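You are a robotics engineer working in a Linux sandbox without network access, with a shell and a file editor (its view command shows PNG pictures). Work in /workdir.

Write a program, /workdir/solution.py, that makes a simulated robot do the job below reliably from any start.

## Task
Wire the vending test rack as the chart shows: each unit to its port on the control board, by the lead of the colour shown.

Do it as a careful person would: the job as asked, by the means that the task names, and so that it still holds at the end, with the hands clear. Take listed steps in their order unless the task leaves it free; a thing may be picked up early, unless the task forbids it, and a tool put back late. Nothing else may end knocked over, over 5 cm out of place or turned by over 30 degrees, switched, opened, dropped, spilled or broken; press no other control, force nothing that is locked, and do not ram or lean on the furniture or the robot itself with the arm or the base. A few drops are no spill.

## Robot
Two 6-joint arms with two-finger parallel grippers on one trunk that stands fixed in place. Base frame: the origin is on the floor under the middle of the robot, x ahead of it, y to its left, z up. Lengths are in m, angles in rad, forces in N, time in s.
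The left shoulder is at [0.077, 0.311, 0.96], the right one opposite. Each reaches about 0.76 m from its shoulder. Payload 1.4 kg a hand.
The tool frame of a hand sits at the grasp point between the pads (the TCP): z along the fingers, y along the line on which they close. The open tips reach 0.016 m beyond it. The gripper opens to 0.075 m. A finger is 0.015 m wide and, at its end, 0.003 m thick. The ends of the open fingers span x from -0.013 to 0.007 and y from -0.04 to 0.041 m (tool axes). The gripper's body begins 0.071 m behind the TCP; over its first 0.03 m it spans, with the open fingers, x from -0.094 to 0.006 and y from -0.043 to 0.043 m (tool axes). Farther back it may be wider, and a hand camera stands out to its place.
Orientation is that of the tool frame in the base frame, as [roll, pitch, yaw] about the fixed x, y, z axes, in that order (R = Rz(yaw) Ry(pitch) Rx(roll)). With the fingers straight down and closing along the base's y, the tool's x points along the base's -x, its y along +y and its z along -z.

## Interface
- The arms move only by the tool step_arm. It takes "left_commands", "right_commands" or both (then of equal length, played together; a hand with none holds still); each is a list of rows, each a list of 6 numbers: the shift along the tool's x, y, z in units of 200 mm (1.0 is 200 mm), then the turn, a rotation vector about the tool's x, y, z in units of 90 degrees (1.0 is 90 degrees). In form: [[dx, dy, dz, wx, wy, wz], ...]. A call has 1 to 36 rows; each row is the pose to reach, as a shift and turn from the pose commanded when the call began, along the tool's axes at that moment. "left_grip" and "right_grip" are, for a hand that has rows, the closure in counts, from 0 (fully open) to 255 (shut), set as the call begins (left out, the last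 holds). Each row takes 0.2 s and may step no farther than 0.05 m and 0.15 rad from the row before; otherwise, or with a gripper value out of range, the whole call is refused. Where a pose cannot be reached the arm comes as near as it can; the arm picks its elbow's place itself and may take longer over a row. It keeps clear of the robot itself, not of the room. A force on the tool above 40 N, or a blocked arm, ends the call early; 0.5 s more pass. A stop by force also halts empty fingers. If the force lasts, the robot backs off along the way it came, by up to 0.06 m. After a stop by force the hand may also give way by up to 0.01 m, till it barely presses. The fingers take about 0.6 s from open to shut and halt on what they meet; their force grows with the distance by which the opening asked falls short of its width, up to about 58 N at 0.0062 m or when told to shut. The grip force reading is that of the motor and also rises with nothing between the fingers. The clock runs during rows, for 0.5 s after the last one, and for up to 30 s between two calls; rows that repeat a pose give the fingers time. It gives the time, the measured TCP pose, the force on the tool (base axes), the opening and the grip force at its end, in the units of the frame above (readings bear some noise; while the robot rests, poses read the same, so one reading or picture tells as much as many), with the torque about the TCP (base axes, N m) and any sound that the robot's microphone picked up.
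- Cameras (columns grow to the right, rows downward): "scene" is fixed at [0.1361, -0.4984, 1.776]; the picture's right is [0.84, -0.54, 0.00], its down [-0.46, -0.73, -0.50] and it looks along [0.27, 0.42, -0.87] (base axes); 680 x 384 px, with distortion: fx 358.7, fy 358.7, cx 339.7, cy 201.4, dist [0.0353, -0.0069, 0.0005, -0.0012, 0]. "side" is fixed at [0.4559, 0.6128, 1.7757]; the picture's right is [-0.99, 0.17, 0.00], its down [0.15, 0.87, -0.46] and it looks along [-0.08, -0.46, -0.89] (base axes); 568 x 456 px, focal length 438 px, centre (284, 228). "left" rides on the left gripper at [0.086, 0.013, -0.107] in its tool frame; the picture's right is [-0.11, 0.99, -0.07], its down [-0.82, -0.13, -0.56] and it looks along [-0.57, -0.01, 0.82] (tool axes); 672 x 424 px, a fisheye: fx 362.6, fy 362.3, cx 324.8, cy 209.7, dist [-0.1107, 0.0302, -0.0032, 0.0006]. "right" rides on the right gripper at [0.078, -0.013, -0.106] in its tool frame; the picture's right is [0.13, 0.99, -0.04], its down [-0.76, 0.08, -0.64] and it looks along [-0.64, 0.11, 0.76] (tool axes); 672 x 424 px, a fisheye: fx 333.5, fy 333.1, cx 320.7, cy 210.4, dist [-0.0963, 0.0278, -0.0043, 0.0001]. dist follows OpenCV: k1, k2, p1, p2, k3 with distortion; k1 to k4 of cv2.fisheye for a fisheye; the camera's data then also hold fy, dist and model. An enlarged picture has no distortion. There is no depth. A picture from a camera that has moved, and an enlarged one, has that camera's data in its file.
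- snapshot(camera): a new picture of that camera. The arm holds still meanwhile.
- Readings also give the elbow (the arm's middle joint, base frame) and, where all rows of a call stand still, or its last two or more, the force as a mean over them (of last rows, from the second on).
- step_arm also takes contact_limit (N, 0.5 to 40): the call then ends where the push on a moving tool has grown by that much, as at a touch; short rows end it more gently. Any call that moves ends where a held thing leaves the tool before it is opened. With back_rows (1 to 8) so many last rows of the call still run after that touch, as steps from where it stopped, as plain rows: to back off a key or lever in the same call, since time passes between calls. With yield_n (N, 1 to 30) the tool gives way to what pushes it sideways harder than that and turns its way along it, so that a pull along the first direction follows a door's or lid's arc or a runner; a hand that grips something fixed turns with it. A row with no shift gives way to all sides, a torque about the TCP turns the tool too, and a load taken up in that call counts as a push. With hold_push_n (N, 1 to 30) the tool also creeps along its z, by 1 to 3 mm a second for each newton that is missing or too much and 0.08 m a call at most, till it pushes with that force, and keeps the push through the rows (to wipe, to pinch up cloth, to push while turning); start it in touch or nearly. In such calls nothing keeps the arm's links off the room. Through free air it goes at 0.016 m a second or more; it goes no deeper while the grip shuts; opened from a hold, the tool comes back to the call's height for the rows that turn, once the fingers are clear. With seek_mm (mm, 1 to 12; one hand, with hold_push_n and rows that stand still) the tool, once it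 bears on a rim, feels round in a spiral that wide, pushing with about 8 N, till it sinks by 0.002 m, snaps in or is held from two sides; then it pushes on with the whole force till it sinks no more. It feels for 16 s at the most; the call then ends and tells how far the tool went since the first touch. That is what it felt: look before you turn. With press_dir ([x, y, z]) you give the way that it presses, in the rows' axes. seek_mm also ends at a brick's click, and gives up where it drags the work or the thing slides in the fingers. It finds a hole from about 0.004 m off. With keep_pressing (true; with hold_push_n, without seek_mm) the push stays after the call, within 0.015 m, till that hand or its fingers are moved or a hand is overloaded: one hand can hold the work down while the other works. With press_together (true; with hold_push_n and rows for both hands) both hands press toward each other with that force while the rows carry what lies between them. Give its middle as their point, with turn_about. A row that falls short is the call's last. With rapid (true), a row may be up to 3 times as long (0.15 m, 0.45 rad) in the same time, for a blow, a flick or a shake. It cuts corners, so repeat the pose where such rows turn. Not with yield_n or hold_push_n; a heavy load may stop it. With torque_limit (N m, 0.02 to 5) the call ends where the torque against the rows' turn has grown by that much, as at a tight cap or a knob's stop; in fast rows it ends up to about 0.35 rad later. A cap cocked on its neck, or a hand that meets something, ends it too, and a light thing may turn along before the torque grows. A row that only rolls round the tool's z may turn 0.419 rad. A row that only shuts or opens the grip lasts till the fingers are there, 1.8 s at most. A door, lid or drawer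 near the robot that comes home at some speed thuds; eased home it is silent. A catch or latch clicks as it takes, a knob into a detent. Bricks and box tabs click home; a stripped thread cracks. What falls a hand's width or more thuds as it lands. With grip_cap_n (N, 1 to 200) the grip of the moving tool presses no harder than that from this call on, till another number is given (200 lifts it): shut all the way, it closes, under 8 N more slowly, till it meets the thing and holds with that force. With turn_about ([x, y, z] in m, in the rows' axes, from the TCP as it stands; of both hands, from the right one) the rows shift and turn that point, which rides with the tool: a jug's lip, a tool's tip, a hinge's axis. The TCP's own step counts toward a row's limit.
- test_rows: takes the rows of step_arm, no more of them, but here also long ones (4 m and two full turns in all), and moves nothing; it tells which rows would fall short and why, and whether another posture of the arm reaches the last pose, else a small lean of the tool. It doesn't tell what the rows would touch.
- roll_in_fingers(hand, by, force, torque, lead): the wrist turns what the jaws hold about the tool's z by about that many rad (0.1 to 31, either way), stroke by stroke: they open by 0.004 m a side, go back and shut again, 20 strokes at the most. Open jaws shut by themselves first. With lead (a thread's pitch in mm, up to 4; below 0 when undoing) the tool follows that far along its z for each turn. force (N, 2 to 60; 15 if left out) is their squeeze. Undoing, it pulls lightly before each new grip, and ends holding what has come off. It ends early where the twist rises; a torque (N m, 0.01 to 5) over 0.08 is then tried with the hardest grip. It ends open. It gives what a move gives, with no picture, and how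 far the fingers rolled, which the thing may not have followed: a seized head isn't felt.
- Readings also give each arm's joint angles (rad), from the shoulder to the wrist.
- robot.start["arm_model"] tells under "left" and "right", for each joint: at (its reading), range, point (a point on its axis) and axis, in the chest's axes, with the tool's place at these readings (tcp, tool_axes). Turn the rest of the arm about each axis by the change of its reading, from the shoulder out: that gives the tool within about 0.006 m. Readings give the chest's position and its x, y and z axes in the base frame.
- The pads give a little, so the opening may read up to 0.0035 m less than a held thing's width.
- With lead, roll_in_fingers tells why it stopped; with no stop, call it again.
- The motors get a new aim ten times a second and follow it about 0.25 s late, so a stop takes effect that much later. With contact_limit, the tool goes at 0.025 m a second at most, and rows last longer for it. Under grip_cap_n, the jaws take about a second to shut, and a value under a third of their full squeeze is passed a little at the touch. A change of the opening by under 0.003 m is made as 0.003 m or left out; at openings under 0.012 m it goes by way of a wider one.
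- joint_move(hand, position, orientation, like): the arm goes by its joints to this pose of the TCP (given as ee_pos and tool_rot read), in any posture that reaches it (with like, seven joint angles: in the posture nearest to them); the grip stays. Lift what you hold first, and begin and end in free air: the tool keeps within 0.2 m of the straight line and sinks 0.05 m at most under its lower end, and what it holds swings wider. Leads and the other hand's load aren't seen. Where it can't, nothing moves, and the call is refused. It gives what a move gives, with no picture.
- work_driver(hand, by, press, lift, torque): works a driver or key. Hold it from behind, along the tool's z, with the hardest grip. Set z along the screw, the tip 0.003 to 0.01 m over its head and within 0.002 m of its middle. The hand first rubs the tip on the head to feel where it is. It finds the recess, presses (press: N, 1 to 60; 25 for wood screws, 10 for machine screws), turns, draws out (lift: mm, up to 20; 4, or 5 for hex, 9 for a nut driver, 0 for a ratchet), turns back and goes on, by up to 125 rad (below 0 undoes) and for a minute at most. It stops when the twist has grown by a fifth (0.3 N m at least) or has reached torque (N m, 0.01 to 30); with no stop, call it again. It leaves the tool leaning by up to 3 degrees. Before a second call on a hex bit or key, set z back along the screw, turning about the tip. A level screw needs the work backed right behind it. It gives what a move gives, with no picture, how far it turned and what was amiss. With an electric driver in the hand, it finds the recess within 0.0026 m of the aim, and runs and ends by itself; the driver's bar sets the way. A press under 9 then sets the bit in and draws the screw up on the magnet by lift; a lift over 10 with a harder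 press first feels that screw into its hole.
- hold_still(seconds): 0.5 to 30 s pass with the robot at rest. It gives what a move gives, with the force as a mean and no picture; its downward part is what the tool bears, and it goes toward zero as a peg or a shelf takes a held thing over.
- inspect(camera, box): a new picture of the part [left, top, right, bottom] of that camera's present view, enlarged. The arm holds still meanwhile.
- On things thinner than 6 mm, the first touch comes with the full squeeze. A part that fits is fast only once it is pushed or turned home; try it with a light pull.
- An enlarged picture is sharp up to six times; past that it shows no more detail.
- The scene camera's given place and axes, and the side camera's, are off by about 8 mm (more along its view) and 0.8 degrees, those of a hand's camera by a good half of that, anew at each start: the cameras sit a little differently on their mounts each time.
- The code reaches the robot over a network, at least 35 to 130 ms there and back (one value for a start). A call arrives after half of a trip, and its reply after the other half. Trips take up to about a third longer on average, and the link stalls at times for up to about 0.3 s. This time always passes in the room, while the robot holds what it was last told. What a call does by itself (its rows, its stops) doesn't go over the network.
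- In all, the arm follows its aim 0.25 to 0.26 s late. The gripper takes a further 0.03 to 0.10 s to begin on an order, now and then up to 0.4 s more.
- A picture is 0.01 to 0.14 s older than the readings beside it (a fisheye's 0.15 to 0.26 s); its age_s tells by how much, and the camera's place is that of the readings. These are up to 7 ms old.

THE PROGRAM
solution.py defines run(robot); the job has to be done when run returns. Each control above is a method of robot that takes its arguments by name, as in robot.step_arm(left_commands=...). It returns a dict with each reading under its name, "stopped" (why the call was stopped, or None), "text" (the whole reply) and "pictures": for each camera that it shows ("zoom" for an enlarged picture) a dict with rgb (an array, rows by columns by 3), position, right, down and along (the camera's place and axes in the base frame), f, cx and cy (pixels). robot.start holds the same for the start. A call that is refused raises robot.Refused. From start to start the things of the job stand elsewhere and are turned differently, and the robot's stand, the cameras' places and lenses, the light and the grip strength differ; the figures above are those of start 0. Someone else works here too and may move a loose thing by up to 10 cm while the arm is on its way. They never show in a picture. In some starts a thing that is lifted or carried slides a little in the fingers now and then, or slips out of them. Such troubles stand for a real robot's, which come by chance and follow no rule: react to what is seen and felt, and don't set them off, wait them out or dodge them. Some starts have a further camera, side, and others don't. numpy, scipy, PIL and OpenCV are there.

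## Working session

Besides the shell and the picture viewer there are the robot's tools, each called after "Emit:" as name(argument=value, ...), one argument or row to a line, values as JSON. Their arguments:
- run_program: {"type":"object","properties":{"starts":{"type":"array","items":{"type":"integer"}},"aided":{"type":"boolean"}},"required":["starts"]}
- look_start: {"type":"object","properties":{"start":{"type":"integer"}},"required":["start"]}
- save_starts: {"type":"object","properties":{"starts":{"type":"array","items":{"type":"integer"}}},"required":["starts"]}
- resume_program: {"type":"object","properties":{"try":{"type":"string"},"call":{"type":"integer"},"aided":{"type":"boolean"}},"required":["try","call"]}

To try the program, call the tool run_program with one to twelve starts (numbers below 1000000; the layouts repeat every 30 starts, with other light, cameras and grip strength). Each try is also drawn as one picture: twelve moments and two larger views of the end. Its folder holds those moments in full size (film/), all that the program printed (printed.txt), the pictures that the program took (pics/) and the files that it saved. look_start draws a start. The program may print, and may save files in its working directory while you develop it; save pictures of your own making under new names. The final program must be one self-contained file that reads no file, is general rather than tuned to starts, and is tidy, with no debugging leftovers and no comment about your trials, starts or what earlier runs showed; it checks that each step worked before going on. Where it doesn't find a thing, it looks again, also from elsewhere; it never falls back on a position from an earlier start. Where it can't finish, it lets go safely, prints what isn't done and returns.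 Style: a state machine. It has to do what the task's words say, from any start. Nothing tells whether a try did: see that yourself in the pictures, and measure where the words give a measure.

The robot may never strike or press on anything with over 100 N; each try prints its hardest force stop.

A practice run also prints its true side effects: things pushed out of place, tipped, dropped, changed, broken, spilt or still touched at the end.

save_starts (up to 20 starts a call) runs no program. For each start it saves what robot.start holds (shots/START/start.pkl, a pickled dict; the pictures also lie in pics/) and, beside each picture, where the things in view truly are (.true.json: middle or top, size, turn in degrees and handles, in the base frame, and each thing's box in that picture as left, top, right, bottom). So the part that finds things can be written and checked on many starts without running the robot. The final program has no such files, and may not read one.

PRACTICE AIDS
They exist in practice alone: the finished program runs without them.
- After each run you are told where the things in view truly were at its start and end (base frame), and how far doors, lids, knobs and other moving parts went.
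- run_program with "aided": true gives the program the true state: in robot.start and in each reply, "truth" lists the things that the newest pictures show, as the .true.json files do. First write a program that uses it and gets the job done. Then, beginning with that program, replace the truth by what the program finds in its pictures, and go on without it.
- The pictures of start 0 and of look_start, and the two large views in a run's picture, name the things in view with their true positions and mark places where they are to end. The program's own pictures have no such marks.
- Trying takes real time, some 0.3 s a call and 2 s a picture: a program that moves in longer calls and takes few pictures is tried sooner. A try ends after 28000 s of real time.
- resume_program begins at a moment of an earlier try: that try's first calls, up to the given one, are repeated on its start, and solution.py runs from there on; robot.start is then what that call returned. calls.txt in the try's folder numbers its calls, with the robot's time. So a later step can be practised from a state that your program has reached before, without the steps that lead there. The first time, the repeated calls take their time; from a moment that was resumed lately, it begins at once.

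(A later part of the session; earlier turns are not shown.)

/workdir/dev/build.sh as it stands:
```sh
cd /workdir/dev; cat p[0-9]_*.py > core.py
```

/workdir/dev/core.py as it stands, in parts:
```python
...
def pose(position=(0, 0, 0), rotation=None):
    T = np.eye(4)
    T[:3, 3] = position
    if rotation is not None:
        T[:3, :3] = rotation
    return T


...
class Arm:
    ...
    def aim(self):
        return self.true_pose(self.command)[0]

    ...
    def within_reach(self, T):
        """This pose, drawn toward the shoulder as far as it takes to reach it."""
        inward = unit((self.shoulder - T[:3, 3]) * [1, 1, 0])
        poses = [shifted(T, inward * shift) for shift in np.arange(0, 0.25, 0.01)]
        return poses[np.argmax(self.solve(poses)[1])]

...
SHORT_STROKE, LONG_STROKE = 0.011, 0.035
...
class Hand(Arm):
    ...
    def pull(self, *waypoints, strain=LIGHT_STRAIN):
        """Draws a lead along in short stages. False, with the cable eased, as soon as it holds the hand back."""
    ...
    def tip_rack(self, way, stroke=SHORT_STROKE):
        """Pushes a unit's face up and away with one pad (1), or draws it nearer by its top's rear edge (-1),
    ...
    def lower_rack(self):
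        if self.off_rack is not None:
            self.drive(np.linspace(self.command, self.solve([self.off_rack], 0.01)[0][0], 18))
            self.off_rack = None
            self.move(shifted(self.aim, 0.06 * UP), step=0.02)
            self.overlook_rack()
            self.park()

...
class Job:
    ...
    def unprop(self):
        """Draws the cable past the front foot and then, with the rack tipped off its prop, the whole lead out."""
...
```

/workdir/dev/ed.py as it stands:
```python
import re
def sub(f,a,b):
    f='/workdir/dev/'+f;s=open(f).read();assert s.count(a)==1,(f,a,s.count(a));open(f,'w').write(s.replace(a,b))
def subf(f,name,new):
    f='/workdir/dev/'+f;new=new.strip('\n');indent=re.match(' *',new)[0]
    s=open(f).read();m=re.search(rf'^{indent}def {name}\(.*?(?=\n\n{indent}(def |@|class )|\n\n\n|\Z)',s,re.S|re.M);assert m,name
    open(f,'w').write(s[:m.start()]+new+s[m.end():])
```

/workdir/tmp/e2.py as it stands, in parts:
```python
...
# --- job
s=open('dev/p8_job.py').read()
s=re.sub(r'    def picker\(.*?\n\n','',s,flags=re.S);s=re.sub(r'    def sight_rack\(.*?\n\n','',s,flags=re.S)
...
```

```bash
cd /workdir && sed -n 1180,1580p dev/core.py
```

```text
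        return self.hold[0, 3] < -0.003 and 31 * DEG < np.arcsin(self.hold[0, 2]) < 54 * DEG

    def pull(self, *waypoints, strain=LIGHT_STRAIN):
        """Draws a lead along in short stages. False, with the cable eased, as soon as it holds the hand back."""
        eased = self.aim
        for stage in route([self.aim, *waypoints], 0.03):
            if self.move(stage, step=0.025) or self.lag > strain:
                self.move(eased, step=0.025)
                return False
            eased = stage if self.lag < LIGHT_STRAIN else eased
        return True

    def press(self, plug, force, sideways=0.0):
        """Pushes the held plug ahead with this force. Bearing down as well keeps the rack's ends from sliding,
        and the arm's aim near the hand."""
        too_much = force * (0.5 + 0.5 * abs(plug[1, 3]) / FOOT_Y) - self.scene.sliding_force
        least = max(0.1 * force * (force > 9) + 0.25 * min(force, 0), too_much / FOOT_FRICTION)
        for down in np.arange(least, least + 13):
            angles = self.loaded(plug @ self.hold, plug[:3, 3] + BODY_HALF * AHEAD, [force, sideways, -down])
            if norm((self.true_pose(angles)[0] - self.tool)[:3, 3]) < 0.16 or down > 0.55 * force:
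                break
        return self.drive([(self.command + angles) / 2, angles, angles])

    def stroke_table(self, places):
        """Runs the inner fingertip of the open hand over the table through these places, if there is room.
        On its side the hand reaches farther."""
        places = [T[:3, 3] for T in [pose(places[0]), *route([pose(place) for place in places], 0.01)]]
        tip = np.array([0.006, -self.side * OPEN / 2, 0.016])
        for tilt, least_lean in ((0, 22), (50, 7), (60, 7), (70, 1)):
            turns = np.array(list(itertools.product(range(-105, 106, 3), range(least_lean, 47, 3), [self.side * tilt])))
            turned = np.array([pose(rotation=tool_axes(*turn)) @ pose(-tip) for turn in turns * DEG])
            paths = np.array([pose(place) for place in places]) @ turned[:, None]
            poses = paths.reshape(-1, 4, 4)
            room = (self.scene.room(self, poses, OPEN) * self.solve(poses, 0.045)[1]).reshape(len(paths), -1).min(1)
            if room.max() > 0.002:
                path = paths[np.argmax(room)]
                self.travel(shifted(path[0], 0.03 * UP), width=OPEN)
                if self.settle(shifted(path[0], 0.004 * UP), 0.003):
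                    self.drive([self.loaded(T, place, -2 * UP) for T, place in zip(path, places)])
                self.move(shifted(self.aim, 0.05 * UP), step=0.02)
                return

    def first_reached(self, poses, margin):
        reached = self.solve(poses, margin)[1]
        return poses[np.argmax(reached) if reached.any() else -1]

    def tip_rack(self, way, stroke=SHORT_STROKE):
        """Pushes a unit's face up and away with one pad (1), or draws it nearer by its top's rear edge (-1),
        till two of the rack's feet are just off the table."""
        if way > 0:
            contact, width, gap, most = np.array([0.003, OPEN / 2 * -self.side, 0.016]), OPEN, -0.02, 25
            touches = [pose(FRONT_TOPS[self.name], tool_axes(-self.side * np.pi / 2, 0, self.side * lean * DEG))
                       for lean in (32, 38, 44)]
        else:
            contact, width, gap, most = np.array([0.006, 0, -0.012]), 0.012, 0.012, 31
            touches = [pose(REAR_TOPS[self.name], tool_axes(0, lean * DEG, 30 * DEG)) for lean in range(14, 45, 3)]
        self.off_rack = self.first_reached([shifted(T, gap * AHEAD) @ pose(-contact) for T in touches], 0.12)
        upward = 0.55 if way > 0 else min(0.3, np.tan(36 * DEG - np.arcsin(self.off_rack[0, 2])))
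        self.travel(shifted(self.off_rack, 0.04 * UP), width=width)
        self.move(self.off_rack, shifted(self.off_rack, -1.5 * gap * AHEAD), step=0.012, rest=1)
        touch = shifted(self.off_rack, (self.tool - self.off_rack)[0, 3] * AHEAD)
        force, gone = 6.0, 0.0
        while True:
            tipped = np.clip(gone - 0.0004 * force, 0, 0.045)
            enough = tipped > stroke or force > most or norm(difference(self.tool, self.aim)[1]) > 0.56
            push = (1 - tipped / 0.075 - 0.05 * enough) * np.array([way * force, 0, min(upward * force, force - 5)])
            target = shifted(touch, [way * (gone + 0.002), 0, min(0.7 * tipped, 0.0085 + 0.2 * stroke)])
            if self.drive([self.loaded(target, apply(target, contact), push)]) or enough:
                return
            before, gone = gone, way * (apply(self.tool, contact) - apply(touch, contact))[0]
            force += gone - before < 0.002

    def lower_rack(self):
        if self.off_rack is not None:
            self.drive(np.linspace(self.command, self.solve([self.off_rack], 0.01)[0][0], 18))
            self.off_rack = None
            self.move(shifted(self.aim, 0.06 * UP), step=0.02)
            self.overlook_rack()
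            self.park()

    def aloft(self, x, y):
        """A pose high over this place on the hand's own side, leant forward as far as it takes to reach it."""
        poses = [pose([x, self.side * y, HOIST_HEIGHT]) @ hold_at(lean * DEG) for lean in range(40, 71, 5)]
        return self.within_reach(self.first_reached(poses, 0.03))

    def in_socket(self, lead, socket):
        """The pose of this lead's plug in a socket, or None if none is seen there."""
        view, home = self.close_up(seat(socket)), seat(socket)
        guesses = [shifted(home, -AHEAD * out) for out in (0, 0.004, 0.008)]
        score, plug = match_plug(view, lead.colour, lead.shape, guesses, 0.003)
        plug, support = fit_plug(view, lead.colour, lead.shape, plug, home, np.r_[0.01, 0.001, 1e-4, [0.02] * 3])
        return plug if min(score, support) > 0.3 and filling(view, lead.colour, lead.shape, plug) > 0.4 else None

    def let_go(self, retreat):
        self.grip(min(OPEN, self.width + 0.014))
        self.hold, self.askew = None, False
        self.move(shifted(self.aim, retreat), step=0.015, rest=1)


# ---------------------------------------------------------------------------------------------- the job

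# Poses of the left hand as (x, y, z, heading, lean); the right hand mirrors them.
FIRST_SIGHTS = ((0.38, 0.1, 0.94, 0, 28), (0.3, 0.15, 0.97, -10, 35), (0.44, 0.1, 0.97, -15, 30))
RACK_SIGHTS = ((-0.1, 0, 0.13, 0, 38), (-0.09, 0.13, 0.12, -10, 38), (-0.1, 0.28, 0.17, -30, 25),
               (0.04, 0.44, 0.16, 0, 15), (0.02, 0.42, 0.16, 0, 15), (-0.09, 0.14, 0.24, -5, 15))
CHART_SIGHTS = ((-0.07, 0.03, 0.32, 0, 55), (-0.1, 0.12, 0.36, -10, 50), (-0.04, -0.03, 0.34, -5, 45))
LOOKOUTS = (((-0.06, 0.15, 0.25, 0, 5), (-0.1, 0.13, 0)), ((0.04, 0.33, 0.25, 0, 25), (0.15, 0.36, 0)),
            ((0.04, 0.48, 0.25, -10, 25), (0.1, 0.46, 0)), ((-0.03, 0.3, 0.24, -10, 12), (-0.07, 0.29, 0)),
            ((0.1, 0.33, 0.26, -65, 20), (0.15, 0.29, 0)), ((-0.05, 0.03, 0.2, -20, 20), (-0.09, 0.03, 0)),
            ((0.2, 0.3, 0.36, 0, 25), (0.38, 0.3, 0)))
SOCKET_SIGHTS = ((-0.035, 0, 0.13, 32), (-0.03, 0.04, 0.16, 20), (-0.045, -0.04, 0.12, 36))
SEARCH = 0.0015 * np.array([(0, 0), (0, 0), (0, 1), (0, -1), (1, 0), (-1, 0)])
LEANS = (30, 20, 40, 10, 47, 0, -10)
YAWS = np.array([0, -12, 12, -24, 24, -35, 35, -45, 45])
CABLE_GRASPS = ((0.012, (20, 30, 40, 46), (0, -15, 15, -28, 28)),
                (0.008, (20, 30, *range(38, 49, 2)), range(-56, 57, 4)))
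SWING_OUT = np.array([(-0.034, -0.012, 0), (-0.023, 0.015, 0), (-0.02, 0.045, 0), (-0.037, 0.07, 0)])
DRAW_IN = np.array([(-0.09, 0.016, 0), (-0.11, -0.04, 0), (-0.14, -0.1, 0)])
BESIDE_RACK = 0.42
CABLE_PINCH = 0.0009
EASY_REACH = 0.59
FLEX = 0.00022
HOME_WITHIN = 0.0026
PICKS_PER_LEAD = 20
TIPPINGS_PER_LEAD = 8


class Lead:
    def __init__(self, unit_name, colour, port):
        self.unit, self.colour, self.port = unit_name, colour, port
        self.shape = ROUND if port in ROUND_SOCKETS else FLAT
        self.span = SOCKETS[unit_name] - SOCKETS[port]
        self.picks = self.tippings = self.relandings = 0
        self.caught, self.propped, self.hangs_free = False, False, True
        self.landing = np.array([-0.02, 0.24])

    def shift_landing(self, ahead, outward):
        """Asks for the lead to be hoisted again, and to be landed this far from where it was last time."""
        self.landing = np.clip(self.landing + [ahead, outward], [-0.075, 0.24], [0.005, 0.28])
        self.relandings, self.hangs_free = self.relandings + 1, False


class Job:
    """The state machine. Each state does one step, checks it and returns the next state."""

    def __init__(self, robot):
        self.scene = Scene()
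        self.hands = [Hand(robot, name, self.scene) for name in ("left", "right")]
        self.hands[1].partner, self.hands[0].partner = self.hands
        self.hand = self.hands[0]
        self.leads = []
        self.lead = self.socket = self.grasp = self.goal = self.deferred = None
        self.misses, self.drift, self.ways_to_tip = 0, 0, []
        self.latched, self.standing_out, self.reviewed = set(), set(), set()
        self.repushes = dict.fromkeys(SOCKETS, 0)

    def use(self, hand):
        hand.partner.park()
        self.hand = hand
        return hand

    def own_hand(self):
        return self.hands[SOCKETS[self.lead.unit] < 0]

    def inserter(self, socket):
        """The hand on the lead's side, unless it would have to stretch to this socket and the other is nearer."""
        own, place = self.own_hand(), seat(socket)[:3, 3]
        return own if own.stretch(place) < max(EASY_REACH, own.partner.stretch(place)) else own.partner

    def open_sockets(self, lead):
        return [socket for socket in (lead.port, lead.unit) if socket not in self.scene.filled]

    def calibrate(self):
        """Finds the rack with each hand, and from several sights of it how the arm and its camera truly stand."""
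        for hand in self.hands:
            self.use(hand)
            sights, views = [], []
            for group in (FIRST_SIGHTS, RACK_SIGHTS):
                for sight in group:
                    hand.move(hand.mirrored(*sight), rest=1)
                    views.append(hand.picture([0, -0.2], 1.0))
                    rack = find_rack(views[-1])
                    if rack is not None:
                        sights.append((hand.angles, inv(rack) @ views[-1].camera))
                    if sights and group is FIRST_SIGHTS:
                        break
                if group is RACK_SIGHTS:
                    hand.centre_camera(views)
                if not sights or not hand.calibrate(sights):
                    return self.finish
        return self.study_chart

    def study_chart(self):
        for hand, sight in itertools.product(self.hands[::-1], CHART_SIGHTS):
            self.use(hand).travel(hand.mirrored(*sight))
            view = hand.look(np.array([0.2, 0, 0.12]), 0.8)
            self.scene.chart = find_chart(view)
            rows = None if self.scene.chart is None else read_chart(view, self.scene.chart)
            if rows:
                self.leads = sorted((Lead(*row) for row in rows), key=lambda lead: abs(lead.span))
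                return self.survey
        return self.finish

    def look_out(self, lookout):
        self.hand.travel(self.hand.mirrored(*lookout[0]), width=OPEN)
        return self.hand.look(np.multiply(lookout[1], [1, self.hand.side, 1]), 0.85)

    def survey(self):
        views = []
        for hand in self.hands[::-1]:
            self.use(hand)
            views += [self.look_out(lookout) for lookout in LOOKOUTS[:3]]
        self.scene.table_middle[:2], self.scene.table_radius = find_table(views)
        for lead in self.leads:
            found = [hit for view in views for hit in find_plugs(view, lead.colour, lead.shape, self.scene)]
            self.scene.loose[lead.colour] = [plug for plug, sureness in distinct(found)[:2] if sureness > SURE]
        return self.choose_lead

    def choose_lead(self):
        """Goes on with the first lead that is not done. When none is left, every plug gets a last look."""
        for self.lead in self.leads:
            if self.open_sockets(self.lead) and self.lead.picks < PICKS_PER_LEAD:
                self.lead.picks += 1
                self.use(self.own_hand())
                return self.locate
        for self.socket in sorted(self.scene.filled - self.reviewed, key=SOCKETS.get):
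            self.lead = next(lead for lead in self.leads if self.socket in (lead.port, lead.unit))
            self.use(self.inserter(self.socket))
            self.reviewed.add(self.socket)
            return self.check
        return self.finish

    def lookouts_near(self, plugs):
        middle = np.mean([plug[:3, 3] for plug in plugs], 0) * [1, self.hand.side, 1]
        return sorted(LOOKOUTS, key=lambda lookout: norm(middle - lookout[1]))

    def locate(self):
        """Finds the lead's loose plugs, looking first where they were last."""
        hand, lead, scene = self.hand, self.lead, self.scene
        wanted, found = len(self.open_sockets(lead)), []
        hand.overlook_rack()
        for lookout in self.lookouts_near(scene.loose[lead.colour] or [seat(lead.unit)]):
            for hit in find_plugs(self.look_out(lookout), lead.colour, lead.shape, scene)[:4]:
                if len(found) < wanted and len(distinct(found + [hit])) > len(found):
                    hit = hit if hit[1] > SURE + 0.1 else hand.confirm(lead, hit[0])
                    found = distinct(found + [hit]) if hit[1] > SURE else found
            if len(found) == wanted:
                break
        scene.loose[lead.colour] = [plug for plug, _ in found]
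        lead.hangs_free &= len(found) == wanted
        if found:
            return self.plan_drag if lead.caught else self.plan
        lead.picks += 3
        return self.plan_unplugging if wanted == 1 else self.choose_lead

    def pairs(self):
        """The loose plugs, each with the socket that leaves the cable uncrossed, in the order of work."""
        lead, plugs, sockets = self.lead, self.scene.loose[self.lead.colour], self.open_sockets(self.lead)
        leftward = np.cross(UP, sum(plug[:3, 0] for plug in plugs))
        pairs = list(zip(sorted(plugs, key=lambda plug: np.sign(lead.span) * plug[:3, 3] @ leftward), sockets))
        short_of_unit = sum(plug[1, 3] - SOCKETS[socket] for plug, socket in pairs) * lead.span < 0
        return pairs[::-1] if short_of_unit and all(map(in_front, plugs)) else pairs

    def stages(self, plug, socket, reverse=False):
        """Poses before the rack, the best first, in which to lay a plug down for a better grasp."""
        side, lead = self.hand.side, self.lead
        y = SOCKETS[socket] if in_front(plug) else side * (0.245 if socket == lead.port else 0.315)
        outward = np.sign(lead.span) * (1 if socket == lead.unit else -1)
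        unwound = wrap(heading_of(plug) - outward) + outward
        heading = wrap(unwound / 2 + np.pi) if reverse else side * 0.25 * (not in_front(plug))
        return [level([-0.07, y + short, PLUG_HEIGHT], np.clip(heading, -most * DEG, most * DEG))
                for most in (180, 95) for short in (0, 0.07 * side)]

    def adopt(self, hand, plug, width, leans, yaws, goals, tilts=(0, -13, 13)):
        """Takes up the best of these grasps as the next one. False if none will do."""
        planned = hand.plan_grasp(plug, width, leans, yaws, goals, tilts)
        if planned:
            self.grasp, self.goal = planned
            self.use(hand)
        return bool(planned)

    def plan(self):
        """Picks the plug to take next and where it goes: to a socket if it can, else to a better place."""
        hand, width, pairs = self.hand, self.lead.shape.width, self.pairs()
        gathered, all_seen = all(in_front(plug) for plug, _ in pairs), len(pairs) == len(self.open_sockets(self.lead))
        for plug, self.socket in pairs:
            inserter, stages = self.inserter(self.socket), self.stages(plug, self.socket)
            in_turn = all_seen if gathered else inserter is hand and plug is pairs[0][0]
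            if in_turn and self.adopt(inserter, plug, width, (40, 43, 37), YAWS[:5], [seat(self.socket)]):
                return self.pick
            self.socket = None
            staged = all_seen and norm((plug - stages[0])[:2, 3]) < 0.025 and abs(heading_of(plug)) < 25 * DEG
            if not staged and self.adopt(hand, plug, width, LEANS, YAWS, stages):
                return self.pick
            if gathered and hemmed_in(plug) and self.lead.relandings < 3:
                return self.plan_relanding
        for plug, socket in pairs:
            if self.adopt(hand, plug, width, LEANS, YAWS + 180, self.stages(plug, socket, reverse=True)):
                return self.pick
        return self.plan_drag

    def plan_relanding(self):
        """A plug lies too close to the rack for the fingers. Lifted by its other end, it is landed farther off."""
        lead = self.lead
        lead.shift_landing(-0.035, 0.02)
        if len(self.open_sockets(lead)) == 1:
            return self.plan_unplugging
        for plug, socket in self.pairs()[::-1]:
            if self.adopt(self.hand, plug, lead.shape.width, LEANS, YAWS, self.stages(plug, socket)):
                return self.pick
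        return self.plan_drag

    def drag_goals(self, spot, plug):
        """Where a spot on the cable has to go, so that its plug comes to lie in the open and within reach."""
        hand, (x, y), heading = self.hand, spot[:2, 3], heading_of(spot)
        if in_front(plug):
            place = [x - 0.1 - plug[0, 3], y - 0.02 * hand.side, 0.012]
        else:
            nearer = max(0.06, hand.stretch(plug[:3, 3]) - 0.57)
            place = [max(0.02, x - nearer), hand.side * np.clip(abs(y), 0.4, 0.44), 0.012]
        return [level(place, heading - turn) for turn in (np.clip(heading_of(plug) / 2, -0.4, 0.4), heading / 2)]

    def plan_drag(self):
        """Picks a spot to grip the cable: near a plug that cannot be grasped, or near the corner that holds it."""
        hand, lead, scene = self.hand, self.lead, self.scene
        plugs, spots = scene.loose[lead.colour], []
        views = [self.look_out(lookout) for lookout in self.lookouts_near(plugs)[:5]]
        for plug in plugs:
            cable = trace_cable(views, lead.colour, plug, scene)
            for index in range(4, min(48, len(cable) - 2), 2):
                along = cable[index - 2] - cable[index + 2]
                spot = level(cable[index] + 0.0015 * UP, wrap(2 * np.arctan2(along[1], along[0])) / 2)
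                distance = norm(cable[index] - [-0.04, 0.29 * hand.side, 0]) if lead.caught else 0.005 * index
                if not scene.under_cable(cable[index], but=(lead.port, lead.unit)):
                    spots.append((distance + 0.03 * len(hand.failed_near(spot)), spot, plug))
        spots.sort(key=lambda ranked: ranked[0])
        rounds_foot = lead.caught and any(in_front(spot) and abs(spot[1, 3]) < FOOT_Y for _, spot, _ in spots)
        for (width, leans, yaws), (_, spot, plug) in itertools.product(CABLE_GRASPS, spots):
            if self.adopt(hand, spot, width, leans, yaws, self.drag_goals(spot, plug), tilts=[0]):
                return self.plan_prop if rounds_foot and not lead.propped else self.drag
        return self.sweep if len(self.open_sockets(lead)) == 2 else self.plan_unplugging

    def outer_plug(self):
        return max(self.scene.loose[self.lead.colour], key=lambda plug: self.hand.side * plug[1, 3])

    def plan_prop(self):
        """The cable runs round a front foot. Before it can be dragged out, that end of the rack needs a prop."""
        side, self.deferred = self.hand.side, (self.grasp, self.goal)
        props = [level([0.06, 0.319 * side, PLUG_HEIGHT], -side * turn * DEG) for turn in (90, 82, 75)]
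        if self.adopt(self.hand, self.outer_plug(), self.lead.shape.width, (43, 40, 46), YAWS, props):
            return self.pick
        return self.drag

    def sweep(self):
        """Nothing can be gripped as it lies. One fingertip swings a plug out from behind the rack, or draws
        a cable in from the table's rim."""
        hand, lead = self.hand, self.lead
        lead.picks += 1
        plug = min(self.scene.loose[lead.colour], key=lambda plug: abs(abs(plug[1, 3]) - BESIDE_RACK))
        stroke = SWING_OUT if abs(plug[1, 3]) < BESIDE_RACK else DRAW_IN
        if not lead.caught:
            hand.stroke_table(apply(plug, stroke * [1, hand.side, 0]) * [1, 1, 0])
        lead.caught = False
        return self.choose_lead

    def plan_unplugging(self):
        """The last plug hangs over the table's edge or is out of reach: the lead has to be lifted by its first."""
        lead = self.lead
        if lead.picks >= PICKS_PER_LEAD - 1:
            return self.choose_lead
        self.socket = lead.port if lead.port in self.scene.filled else lead.unit
        self.grasp = Grasp(seat(self.socket), np.eye(4), hold_at(40 * DEG), lead.shape.width + 0.013)
        return self.regrip

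    def drag(self):
        """Draws the lead into the open by its cable, keeping low if it has to pass under a propped foot."""
        hand, lead, grasp = self.hand, self.lead, self.grasp
        hand.travel(shifted(grasp.tool(), 0.03 * UP), width=grasp.opening)
        if not hand.settle(shifted(grasp.tool(), 0.004 * UP), 0.005):
            return self.withdraw
        hand.drive([hand.loaded(shifted(grasp.tool(), -0.003 * UP), grasp.plug[:3, 3], -2 * UP)] * 2)
        hand.grip(CABLE_PINCH)
        if hand.width > CABLE_PINCH + 0.0002:
            lead.caught = False
        else:
            hand.failed_grasps.append(grasp.tool())
        self.ways_to_tip = [1, -1, 1] if grasp.plug[0, 3] < 0.03 else [-1, 1, -1]
        lifted, end = shifted(grasp.tool(), 0.02 * UP), shifted(self.goal @ grasp.hold, 0.015 * UP)
        outward = (end - lifted)[1, 3] * LEFT
        if lead.propped:
            lead.propped = False
            follows = hand.pull(*[hand.within_reach(shifted(lifted, share * outward - 0.014 * UP)) for share in (0, 1)])
            return self.unprop if follows else self.put_back
        follows = hand.pull(lifted, hand.within_reach(shifted(lifted, 0.8 * outward)), end)
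        return self.set_aside if follows or len(self.open_sockets(lead)) == 1 else self.free

    def unprop(self):
        """Draws the cable past the front foot and then, with the rack tipped off its prop, the whole lead out."""
        hand = self.hand
        near, far = (hand.within_reach(pose([0.07, y * hand.side, z], hand.aim[:3, :3]))
                     for y, z in ((0.43, hand.aim[2, 3]), (0.55, 0.03)))
```

```bash
cd /workdir && sed -n 1630,1930p dev/core.py
```

```text
        self.hand.let_go(0.05 * UP)
        return self.choose_lead

    def hoist(self):
        """Lifts the lead till it hangs free."""
        hand, side = self.hand, self.hand.side
        x, y = hand.held[:2, 3] * [1, side]
        halfway = level([x - 0.03, side * (y + 0.02), 0.2], heading_of(hand.held) / 2) @ hold_at(40 * DEG)
        top = hand.aloft(np.clip(x, 0, 0.16), np.clip(y, 0.41, 0.46))
        return self.land if hand.pull(shifted(hand.aim, 0.1 * UP), hand.within_reach(halfway), top) else self.free

    def land(self):
        """Takes the hanging lead round the rack's end and lands its other plug in front."""
        hand, (x, y) = self.hand, self.lead.landing + [0, 0 if self.socket else 0.04]
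        if not hand.has_plug(self.lead.shape):
            return self.recover
        back = 0.035 if abs(self.goal[1, 3]) > 0.31 else 0.02
        lowered = hand.within_reach(pose([x - back, hand.side * y, 0.24]) @ hold_at(40 * DEG))
        if (hand.move(hand.aloft(0.06, 0.41), hand.aloft(min(x, -0.02), 0.37), hand.aloft(x, y), step=0.02, rest=5)
                or hand.move(lowered, step=0.012)):
            return self.recover
        self.scene.loose[self.lead.colour], self.lead.hangs_free = [], True
        return self.carry

    def free(self):
        """The cable is caught under the rack: the other hand tips the rack while this one draws the lead out."""
        hand, lead, side, by_cable = self.hand, self.lead, self.hand.side, self.hand.hold is None
        lead.hangs_free = False
        if not self.ways_to_tip or lead.tippings >= TIPPINGS_PER_LEAD or not (by_cable or hand.has_plug(lead.shape)):
            return self.put_back
        way = self.ways_to_tip.pop()
        slack = shifted(self.grasp.tool(), [-0.005, 0, 0.015 if by_cable else 0.035])
        if len(self.ways_to_tip) < 2 and lead.tippings:
            slack[:2, 3] = 0.1 if by_cable and way < 0 else np.clip(slack[0, 3] - 0.03, 0.03, 0.1), 0.38 * side
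            hand.pull(*hand.way_to(hand.within_reach(slack)))
        else:
            hand.pull(slack)
        lead.tippings += 1
        hand.partner.tip_rack(way)
        height, strain = (0.06, FIRM_STRAIN) if by_cable and way > 0 else (slack[2, 3], LIGHT_STRAIN)
        hand.pull(hand.within_reach(pose([min(slack[0, 3], 0.2), 0.47 * side, height], slack[:3, :3])), strain=strain)
        length = max(norm(hand.tool[:3, 3] - [0.1, 0.3 * side, 0]), 0.17 * by_cable)
        rising = [np.clip(slack[0, 3], 0.05, 0.13), (0.3 + 0.6 * length) * side, max(0.8 * length, 0.06)]
        free = hand.pull(hand.within_reach(pose(rising, slack[:3, :3])))
        free = free and (by_cable or hand.pull(hand.aloft(0.13, 0.43)) and hand.has_plug(lead.shape))
        hand.partner.lower_rack()
        if not free:
            return self.free
        lead.caught = False
        return self.set_aside if by_cable else self.land

    def prop(self):
        """Rests the rack's end on the held plug, which keeps both feet there off the table."""
        hand, under, outward = self.hand, self.goal, 0.03 * self.hand.side * LEFT
        self.goal = shifted(under, outward)
        if not hand.pull(*hand.way_to(shifted(self.goal, 0.015 * UP) @ hand.hold)):
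            return self.put_back
        if not hand.measure_hold(self.lead) or not hand.can_insert():
            return self.lay_down
        hand.partner.tip_rack(-1, LONG_STROKE)
        hand.settle(self.goal @ hand.hold, 0.002)
        self.lead.propped = hand.settle(under @ hand.hold, 0.002)
        hand.partner.lower_rack()
        hand.let_go(outward + 0.01 * UP)
        self.grasp, self.goal = self.deferred
        return self.drag if self.lead.propped else self.choose_lead

    def put_back(self):
        self.hand.pull(shifted(self.grasp.tool(), 0.03 * UP), shifted(self.grasp.tool(), 0.003 * UP))
        self.hand.let_go(0.05 * UP)
        self.lead.picks += 1
        self.lead.caught = True
        return self.choose_lead

    def carry(self):
        """Brings the plug to its goal. A thud tells that the other plug has gone over the table's edge."""
        hand, shape = self.hand, self.lead.shape
        offset = -(shape.nose + 0.012) * AHEAD if self.socket else 0.03 * UP
        hand.thuds = 0
        hand.travel(shifted(self.goal, offset + 0.015 * (UP - AHEAD)) @ hand.hold, step=0.02)
        if not hand.has_plug(shape) or self.socket and not hand.sight_rack():
            return self.recover
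        if hand.thuds and not self.socket and len(self.open_sockets(self.lead)) == 2 and self.lead.relandings < 3:
            self.lead.shift_landing(0.025, 0)
            self.ways_to_tip = []
            return self.hoist
        hand.measure_hold(self.lead)
        hand.correct(shifted(self.goal, offset) @ hand.hold)
        return self.align if self.socket else self.lay_down

    def lay_down(self):
        hand = self.hand
        hand.correct(shifted(self.goal, 0.002 * UP) @ hand.hold)
        self.scene.loose[self.lead.colour].append(hand.held)
        hand.let_go(0.05 * UP)
        return self.choose_lead

    def recover(self):
        """Puts down what is left in the fingers, to take it anew. If a twist in the cable has stood the plug on
        edge, the cable is stretched out."""
        hand, lead = self.hand, self.lead
        hand.hold = hold_at(35 * DEG)
        self.socket, self.goal = None, pose([-0.07, np.clip(hand.tool[1, 3], -0.3, 0.3), PLUG_HEIGHT])
        hand.travel(shifted(self.goal, 0.03 * UP) @ hand.hold, step=0.02)
        if hand.has_plug(lead.shape) and hand.width < lead.shape.width - 0.003:
            outward = np.sign(self.goal[1, 3] - SOCKETS[lead.port] - lead.span / 2)
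            place = self.goal[:3, 3] + [-0.01, 0.12 * outward, 0.03]
            poses = [level(place, outward * turn * DEG) @ hand.hold for turn in (45, 25, 0)]
            hand.pull(hand.first_reached(poses, 0.03))
            self.goal = shifted(hand.aim @ inv(hand.hold), -0.03 * UP)
        return self.lay_down

    def align(self):
        """Brings the plug's tip just before the socket, a little to one side or another after a miss."""
        hand, shape = self.hand, self.lead.shape
        if self.misses >= len(SEARCH) or not hand.measure_hold(self.lead) or not hand.can_insert():
            return self.recover
        self.goal = shifted(seat(self.socket), np.r_[0, SEARCH[self.misses] - 0.6 * self.drift] + 0.0006 * UP)
        for gap in (0.007, 0.004, 0.003, 0.0025, 0.002):
            hand.correct(shifted(self.goal, -(shape.nose + gap) * AHEAD) @ hand.hold)
            if hand.lag > 0.025 or not hand.sight_rack():
                return self.recover
            if gap < 0.005 and norm((apply(hand.held, shape.tip) - self.goal[:3, 3])[1:]) < 0.0011:
                return self.enter
        return self.back_out

    def depth(self):
        """How far the held plug's nose is in its socket."""
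        return apply(self.hand.held, self.lead.shape.tip)[0]

    def press(self, force, sideways=0.0):
        along = self.hand.held[0, 3] - self.goal[0, 3] + 0.002 * (force > 0)
        return self.hand.press(shifted(self.goal, along * AHEAD), force, sideways)

    def enter(self):
        hand, shape = self.hand, self.lead.shape
        hand.snaps = 0
        hand.correct(shifted(self.goal, (0.002 - shape.nose) * AHEAD) @ hand.hold, step=0.003)
        for force in (3, 6, 9):
            self.press(force)
            if force > 3 and hand.sight_rack() and self.depth() > 0.002:
                return self.push
        self.drift = np.clip(apply(hand.held, shape.tip) - self.goal[:3, 3], -0.003, 0.003)[1:]
        self.press(0)
        return self.back_out

    def back_out(self):
        hand = self.hand
        self.misses += 1
        for force in (-4, -8, -12):
            if self.depth() > 0.003:
                self.press(force)
        hand.move(shifted(self.goal, -(self.lead.shape.nose + 0.013) * AHEAD) @ hand.hold, rest=1)
        return self.align

    def push(self):
        """Pushes harder and harder, at last with a wiggle, till the plug snaps in. If the rack gives way first,
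        later pushes bear down more."""
        hand, nose, scene = self.hand, self.lead.shape.nose, self.scene
        for force in range(10, 23 + 2 * self.repushes[self.socket], 2):
            wiggle = 2 * (force > 14) * (-1) ** (force // 2)
            if hand.snaps or self.press(force, wiggle):
                break
            if not hand.snaps and self.depth() > nose + 0.003 + FLEX * force:
                scene.sliding_force = max(scene.sliding_force - 2.5, SLIDING_FORCE - 5)
                break
        self.press(3)
        if hand.snaps:
            self.latched.add(self.socket)
        elif self.socket not in self.latched and hand.sight_rack() and self.depth() < nose - 0.002:
            return self.back_out
        self.press(-2)
        self.press(0)
        hand.let_go([-0.015, 0, 0.04])
        return self.check

    def look_at_socket(self, lead, socket):
        """The pose of the plug in this socket, or None if none is seen there from any of three places."""
        hand = self.hand
        for x, y, z, lean in SOCKET_SIGHTS:
            hand.travel(hand.within_reach(pose([x, SOCKETS[socket] + y, z], tool_axes(0, lean * DEG))), rest=1)
            plug = hand.in_socket(lead, socket) if hand.sight_rack() else None
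            if plug is not None:
                return plug
        return None

    def check(self):
        """Looks whether the plug is home. One that stands out or has not snapped in is pushed again."""
        lead, socket = self.lead, self.socket
        plug = self.look_at_socket(lead, socket)
        self.scene.filled.discard(socket)
        self.standing_out.discard(socket)
        if plug is None and socket in self.reviewed:
            self.latched.discard(socket)
            self.reviewed.discard(socket)
        if plug is not None:
            if plug[0, 3] < -BODY_HALF - HOME_WITHIN:
                self.standing_out.add(socket)
            if socket not in self.latched - self.standing_out and self.repushes[socket] < 3:
                self.repushes[socket] += 1
                self.grasp = Grasp(pose(plug[:3, 3]), np.eye(4), hold_at(40 * DEG), lead.shape.width + 0.013)
                return self.regrip
        if plug is not None or socket in self.latched:
            self.scene.filled.add(socket)
        return self.choose_lead

    def regrip(self):
        hand, grasp = self.hand, self.grasp
        hand.travel(shifted(grasp.tool(), [-0.012, 0, 0.03]), width=grasp.opening)
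        for height in (0.012, 0, 0):
            if not hand.sight_rack():
                return self.check
            hand.correct(shifted(grasp.tool(), height * UP))
        hand.grip(0)
        if not hand.has_plug(self.lead.shape):
            hand.let_go([-0.015, 0, 0.04])
            return self.check
        hand.hold, hand.snaps = inv(grasp.plug) @ hand.tool, 0
        self.goal, self.misses, self.drift = seat(self.socket), 0, 0
        return self.unplug if self.socket in self.scene.filled else self.push

    def unplug(self):
        hand, nose = self.hand, self.lead.shape.nose
        for force in range(4, 27, 2):
            if self.press(-force) or self.depth() < nose - 0.005 - FLEX * force:
                break
        self.press(-3)
        if not hand.sight_rack() or self.depth() > 0.004:
            self.press(0)
            hand.let_go([-0.015, 0, 0.04])
            return self.check
        hand.move(shifted(self.grasp.tool(), -0.05 * AHEAD), step=0.02)
        self.scene.filled.discard(self.socket)
        self.latched.discard(self.socket)
        self.goal = self.grasp.plug = self.stages(self.goal, self.socket)[0]
        self.socket, self.ways_to_tip = None, []
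        return self.hoist

    def give_up(self):
        """After a call that the robot has refused: sets the rack and a held plug down."""
        with contextlib.suppress(self.hand.robot.Refused):
            self.hand.partner.lower_rack()
            if self.hand.hold is not None:
                self.recover()()
        return self.finish

    def finish(self):
        for hand in self.hands:
            with contextlib.suppress(hand.robot.Refused):
                hand.park()
        if not self.leads:
            print("Nothing is wired: the rack or its chart could not be made out.")
        for lead in self.leads:
            for socket in (lead.port, lead.unit):
                if socket not in self.scene.filled - self.standing_out:
                    print(f"Not done: the {lead.colour} lead is not home in {socket}.")


def in_front(plug):
    return plug[0, 3] < -0.015 and abs(plug[1, 3]) < 0.34


def hemmed_in(plug):
    return plug[0, 3] > -0.05 and abs(heading_of(plug)) < np.pi / 2


def run(robot):
    job = Job(robot)
    state = job.calibrate
    while state:
        try:
            state = state()
        except robot.Refused as refusal:
            print(f"The robot refused a call: {refusal}")
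            state = job.give_up
```

```bash
cd /workdir/dev && python3 - <<'E'
from ed import sub, subf
subf('p8_job.py','unprop','''    def unprop(self):
        """Draws the cable past the front foot and then, with the rack tipped off its prop, the whole lead out,
        high enough to pass over another."""
        hand = self.hand
        near, raised, far = (hand.within_reach(pose([0.07, y * hand.side, z], hand.aim[:3, :3]))
                             for y, z in ((0.43, hand.aim[2, 3]), (0.44, 0.035), (0.55, 0.04)))
        hand.pull(near)
        hand.partner.tip_rack(-1, LONG_STROKE)
        hand.pull(raised, far)
        hand.partner.lower_rack()
        return self.set_aside
''')
E
cd /workdir && sh dev/build.sh && grep -n "def unprop" -A16 dev/core.py && cat dev/stub_full.py && cat dev/dbg.py && cp dev/stub_full.py solution.py
```

```text
1576:    def unprop(self):
1577-        """Draws the cable past the front foot and then, with the rack tipped off its prop, the whole lead out,
1578-        high enough to pass over another."""
1579-        hand = self.hand
1580-        near, raised, far = (hand.within_reach(pose([0.07, y * hand.side, z], hand.aim[:3, :3]))
1581-                             for y, z in ((0.43, hand.aim[2, 3]), (0.44, 0.035), (0.55, 0.04)))
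1582-        hand.pull(near)
1583-        hand.partner.tip_rack(-1, LONG_STROKE)
1584-        hand.pull(raised, far)
1585-        hand.partner.lower_rack()
1586-        return self.set_aside
1587-
1588-    def set_aside(self):
1589-        self.hand.pull(self.hand.within_reach(self.goal @ self.grasp.hold))
1590-        self.hand.let_go(0.05 * UP)
1591-        return self.choose_lead
1592-
import sys,time
sys.path.insert(0,'/workdir/dev')
import dbg,core
def run(robot):
    t=time.time(); dbg.run(robot,lambda job,state:time.time()-t>3000)
from harness import *
import core,functools,traceback
from core import *
from exp import true_rack,true_plugs
def fmt(x):
    if isinstance(x,np.ndarray) and x.shape==(4,4): return show(x)
    if isinstance(x,(tuple,list)): return '('+', '.join(map(fmt,x))+')'
    if isinstance(x,(float,np.floating)): return '%.2f'%x
    if isinstance(x,Grasp): return f'twist {show(x.twist)[10:]} hold {show(x.hold)} open {x.opening:.3f} plug {show(x.plug)}'
    return str(x)
def spy(cls,name,extra=lambda s,*a:''):
    f=getattr(cls,name)
    @functools.wraps(f)
    def g(s,*a,**k):
        r=f(s,*a,**k);print('     ',name,fmt(r),extra(s,*a));return r
    setattr(cls,name,g)
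spy(Hand,'confirm');spy(Hand,'plan_grasp');spy(Hand,'in_socket');spy(Hand,'measure_hold',lambda s,*a:f'w {s.width} {fmt(s.hold)}')
spy(Arm,'centre_camera',lambda s,*a:np.round((s.mount-s.given_mount)[:3,3]*1e3,1));spy(Arm,'calibrate',lambda s,*a:fmt(inv(s.base)))
spy(Hand,'sight_rack',lambda s,*a:'W '+fmt(inv(s.base)) if s.hold is None else fmt(s.held))
spy(Hand,'press',lambda s,p,f,*a:f'F {f} {'snap'*s.snaps} read {np.round(s.force,1)} enc {fmt(s.held)} w {s.width}')
_r=Arm.read
def read(s,reply):
    _r(s,reply);s.force=s.base[:3,:3]@reply[s.name+'_contact_force']
Arm.read=read
_d=Arm.drive
def drive(s,*a,**k):
    r=_d(s,*a,**k)
    if r or s.robot.last.get('heard'): print('      !!',s.name,r,s.robot.last.get('heard'),fmt(s.tool),np.round(s.force,1))
    fr=sys._getframe(1)
    if fr.f_code.co_name in('tip_rack','tug') and fr.f_locals['force']>8:print('      ',fr.f_code.co_name,fr.f_locals['force'],np.round(s.tool[:3,3]*1e3,1),'lag %.3f'%s.lag,np.round(s.force),s.width)
    return r
spy(Hand,'pull',lambda s,*a:np.round(s.tool[:3,3]*1e3));spy(Arm,'settle',lambda s,T,w:np.round((s.tool-T)[:3,3]*1e3,1))
Arm.drive=drive
def save(job,state):
    os.makedirs('st',exist_ok=True);robot=job.hands[0].robot
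    for h in job.hands:h.robot=None
    pickle.dump((job,state.__name__),open(f'st/{robot.n:04d}.pkl','wb'))
    for h in job.hands:h.robot=robot
def loop(job,state,stop=lambda job,state:False):
    robot=job.hands[0].robot;t0=time.time();last=-1
    while state and not stop(job,state):
        tr=''
        if robot.rack and job.lead: tr=fmt(true_plugs(robot.truth,job.lead.colour,true_rack([robot.rack])))
        print(f'[{robot.n}] t={robot.clock:.0f} rt={time.time()-t0:.0f}',state.__name__.upper(),job.lead and job.lead.colour,job.socket,tr if state.__name__ in('plan','enter','choose_lead','check','drag','put_back') else '')
        if robot.n!=last: save(job,state)
        last=robot.n
        try: state=state()
        except Exception: traceback.print_exc(file=sys.stdout);break
    print('END',sorted(job.scene.filled),len(job.scene.filled))
def run(robot,stop=lambda job,state:False):
    sys.stdout=open('out.txt','w',1)
    job=Job(Proxy(robot));loop(job,job.calibrate,stop)
def patch(job):
    if not hasattr(job,'latched'):
        job.latched=set(job.scene.filled);job.repushes=dict.fromkeys(SOCKETS,0)
        for h in job.hands:h.snaps=0;h.failed_grasps=[]
    for h in job.hands:h.__dict__.setdefault('off_rack',None);h.__dict__.setdefault('askew',False);h.__dict__.setdefault('thuds',0);h.__dict__.setdefault('command_known',True)
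    job.hands[1].partner,job.hands[0].partner=job.hands;job.scene.__dict__.setdefault('sliding_force',14)
    for l in job.leads:l.__dict__.setdefault('tippings',0);l.__dict__.setdefault('caught',False);l.__dict__.setdefault('relandings',0);l.__dict__.setdefault('landing',np.array([-0.02,0.24]));l.__dict__.setdefault('propped',False)
    return job
def restore(robot,run,n):
    sys.stdout=open('out.txt','w',1)
    job,name=pickle.load(open(f'/workdir/runs/{run}/st/{n:04d}.pkl','rb'));robot=Proxy(robot,n)
    for h in job.hands:h.robot=robot
    return patch(job),getattr(job,name,None)
```

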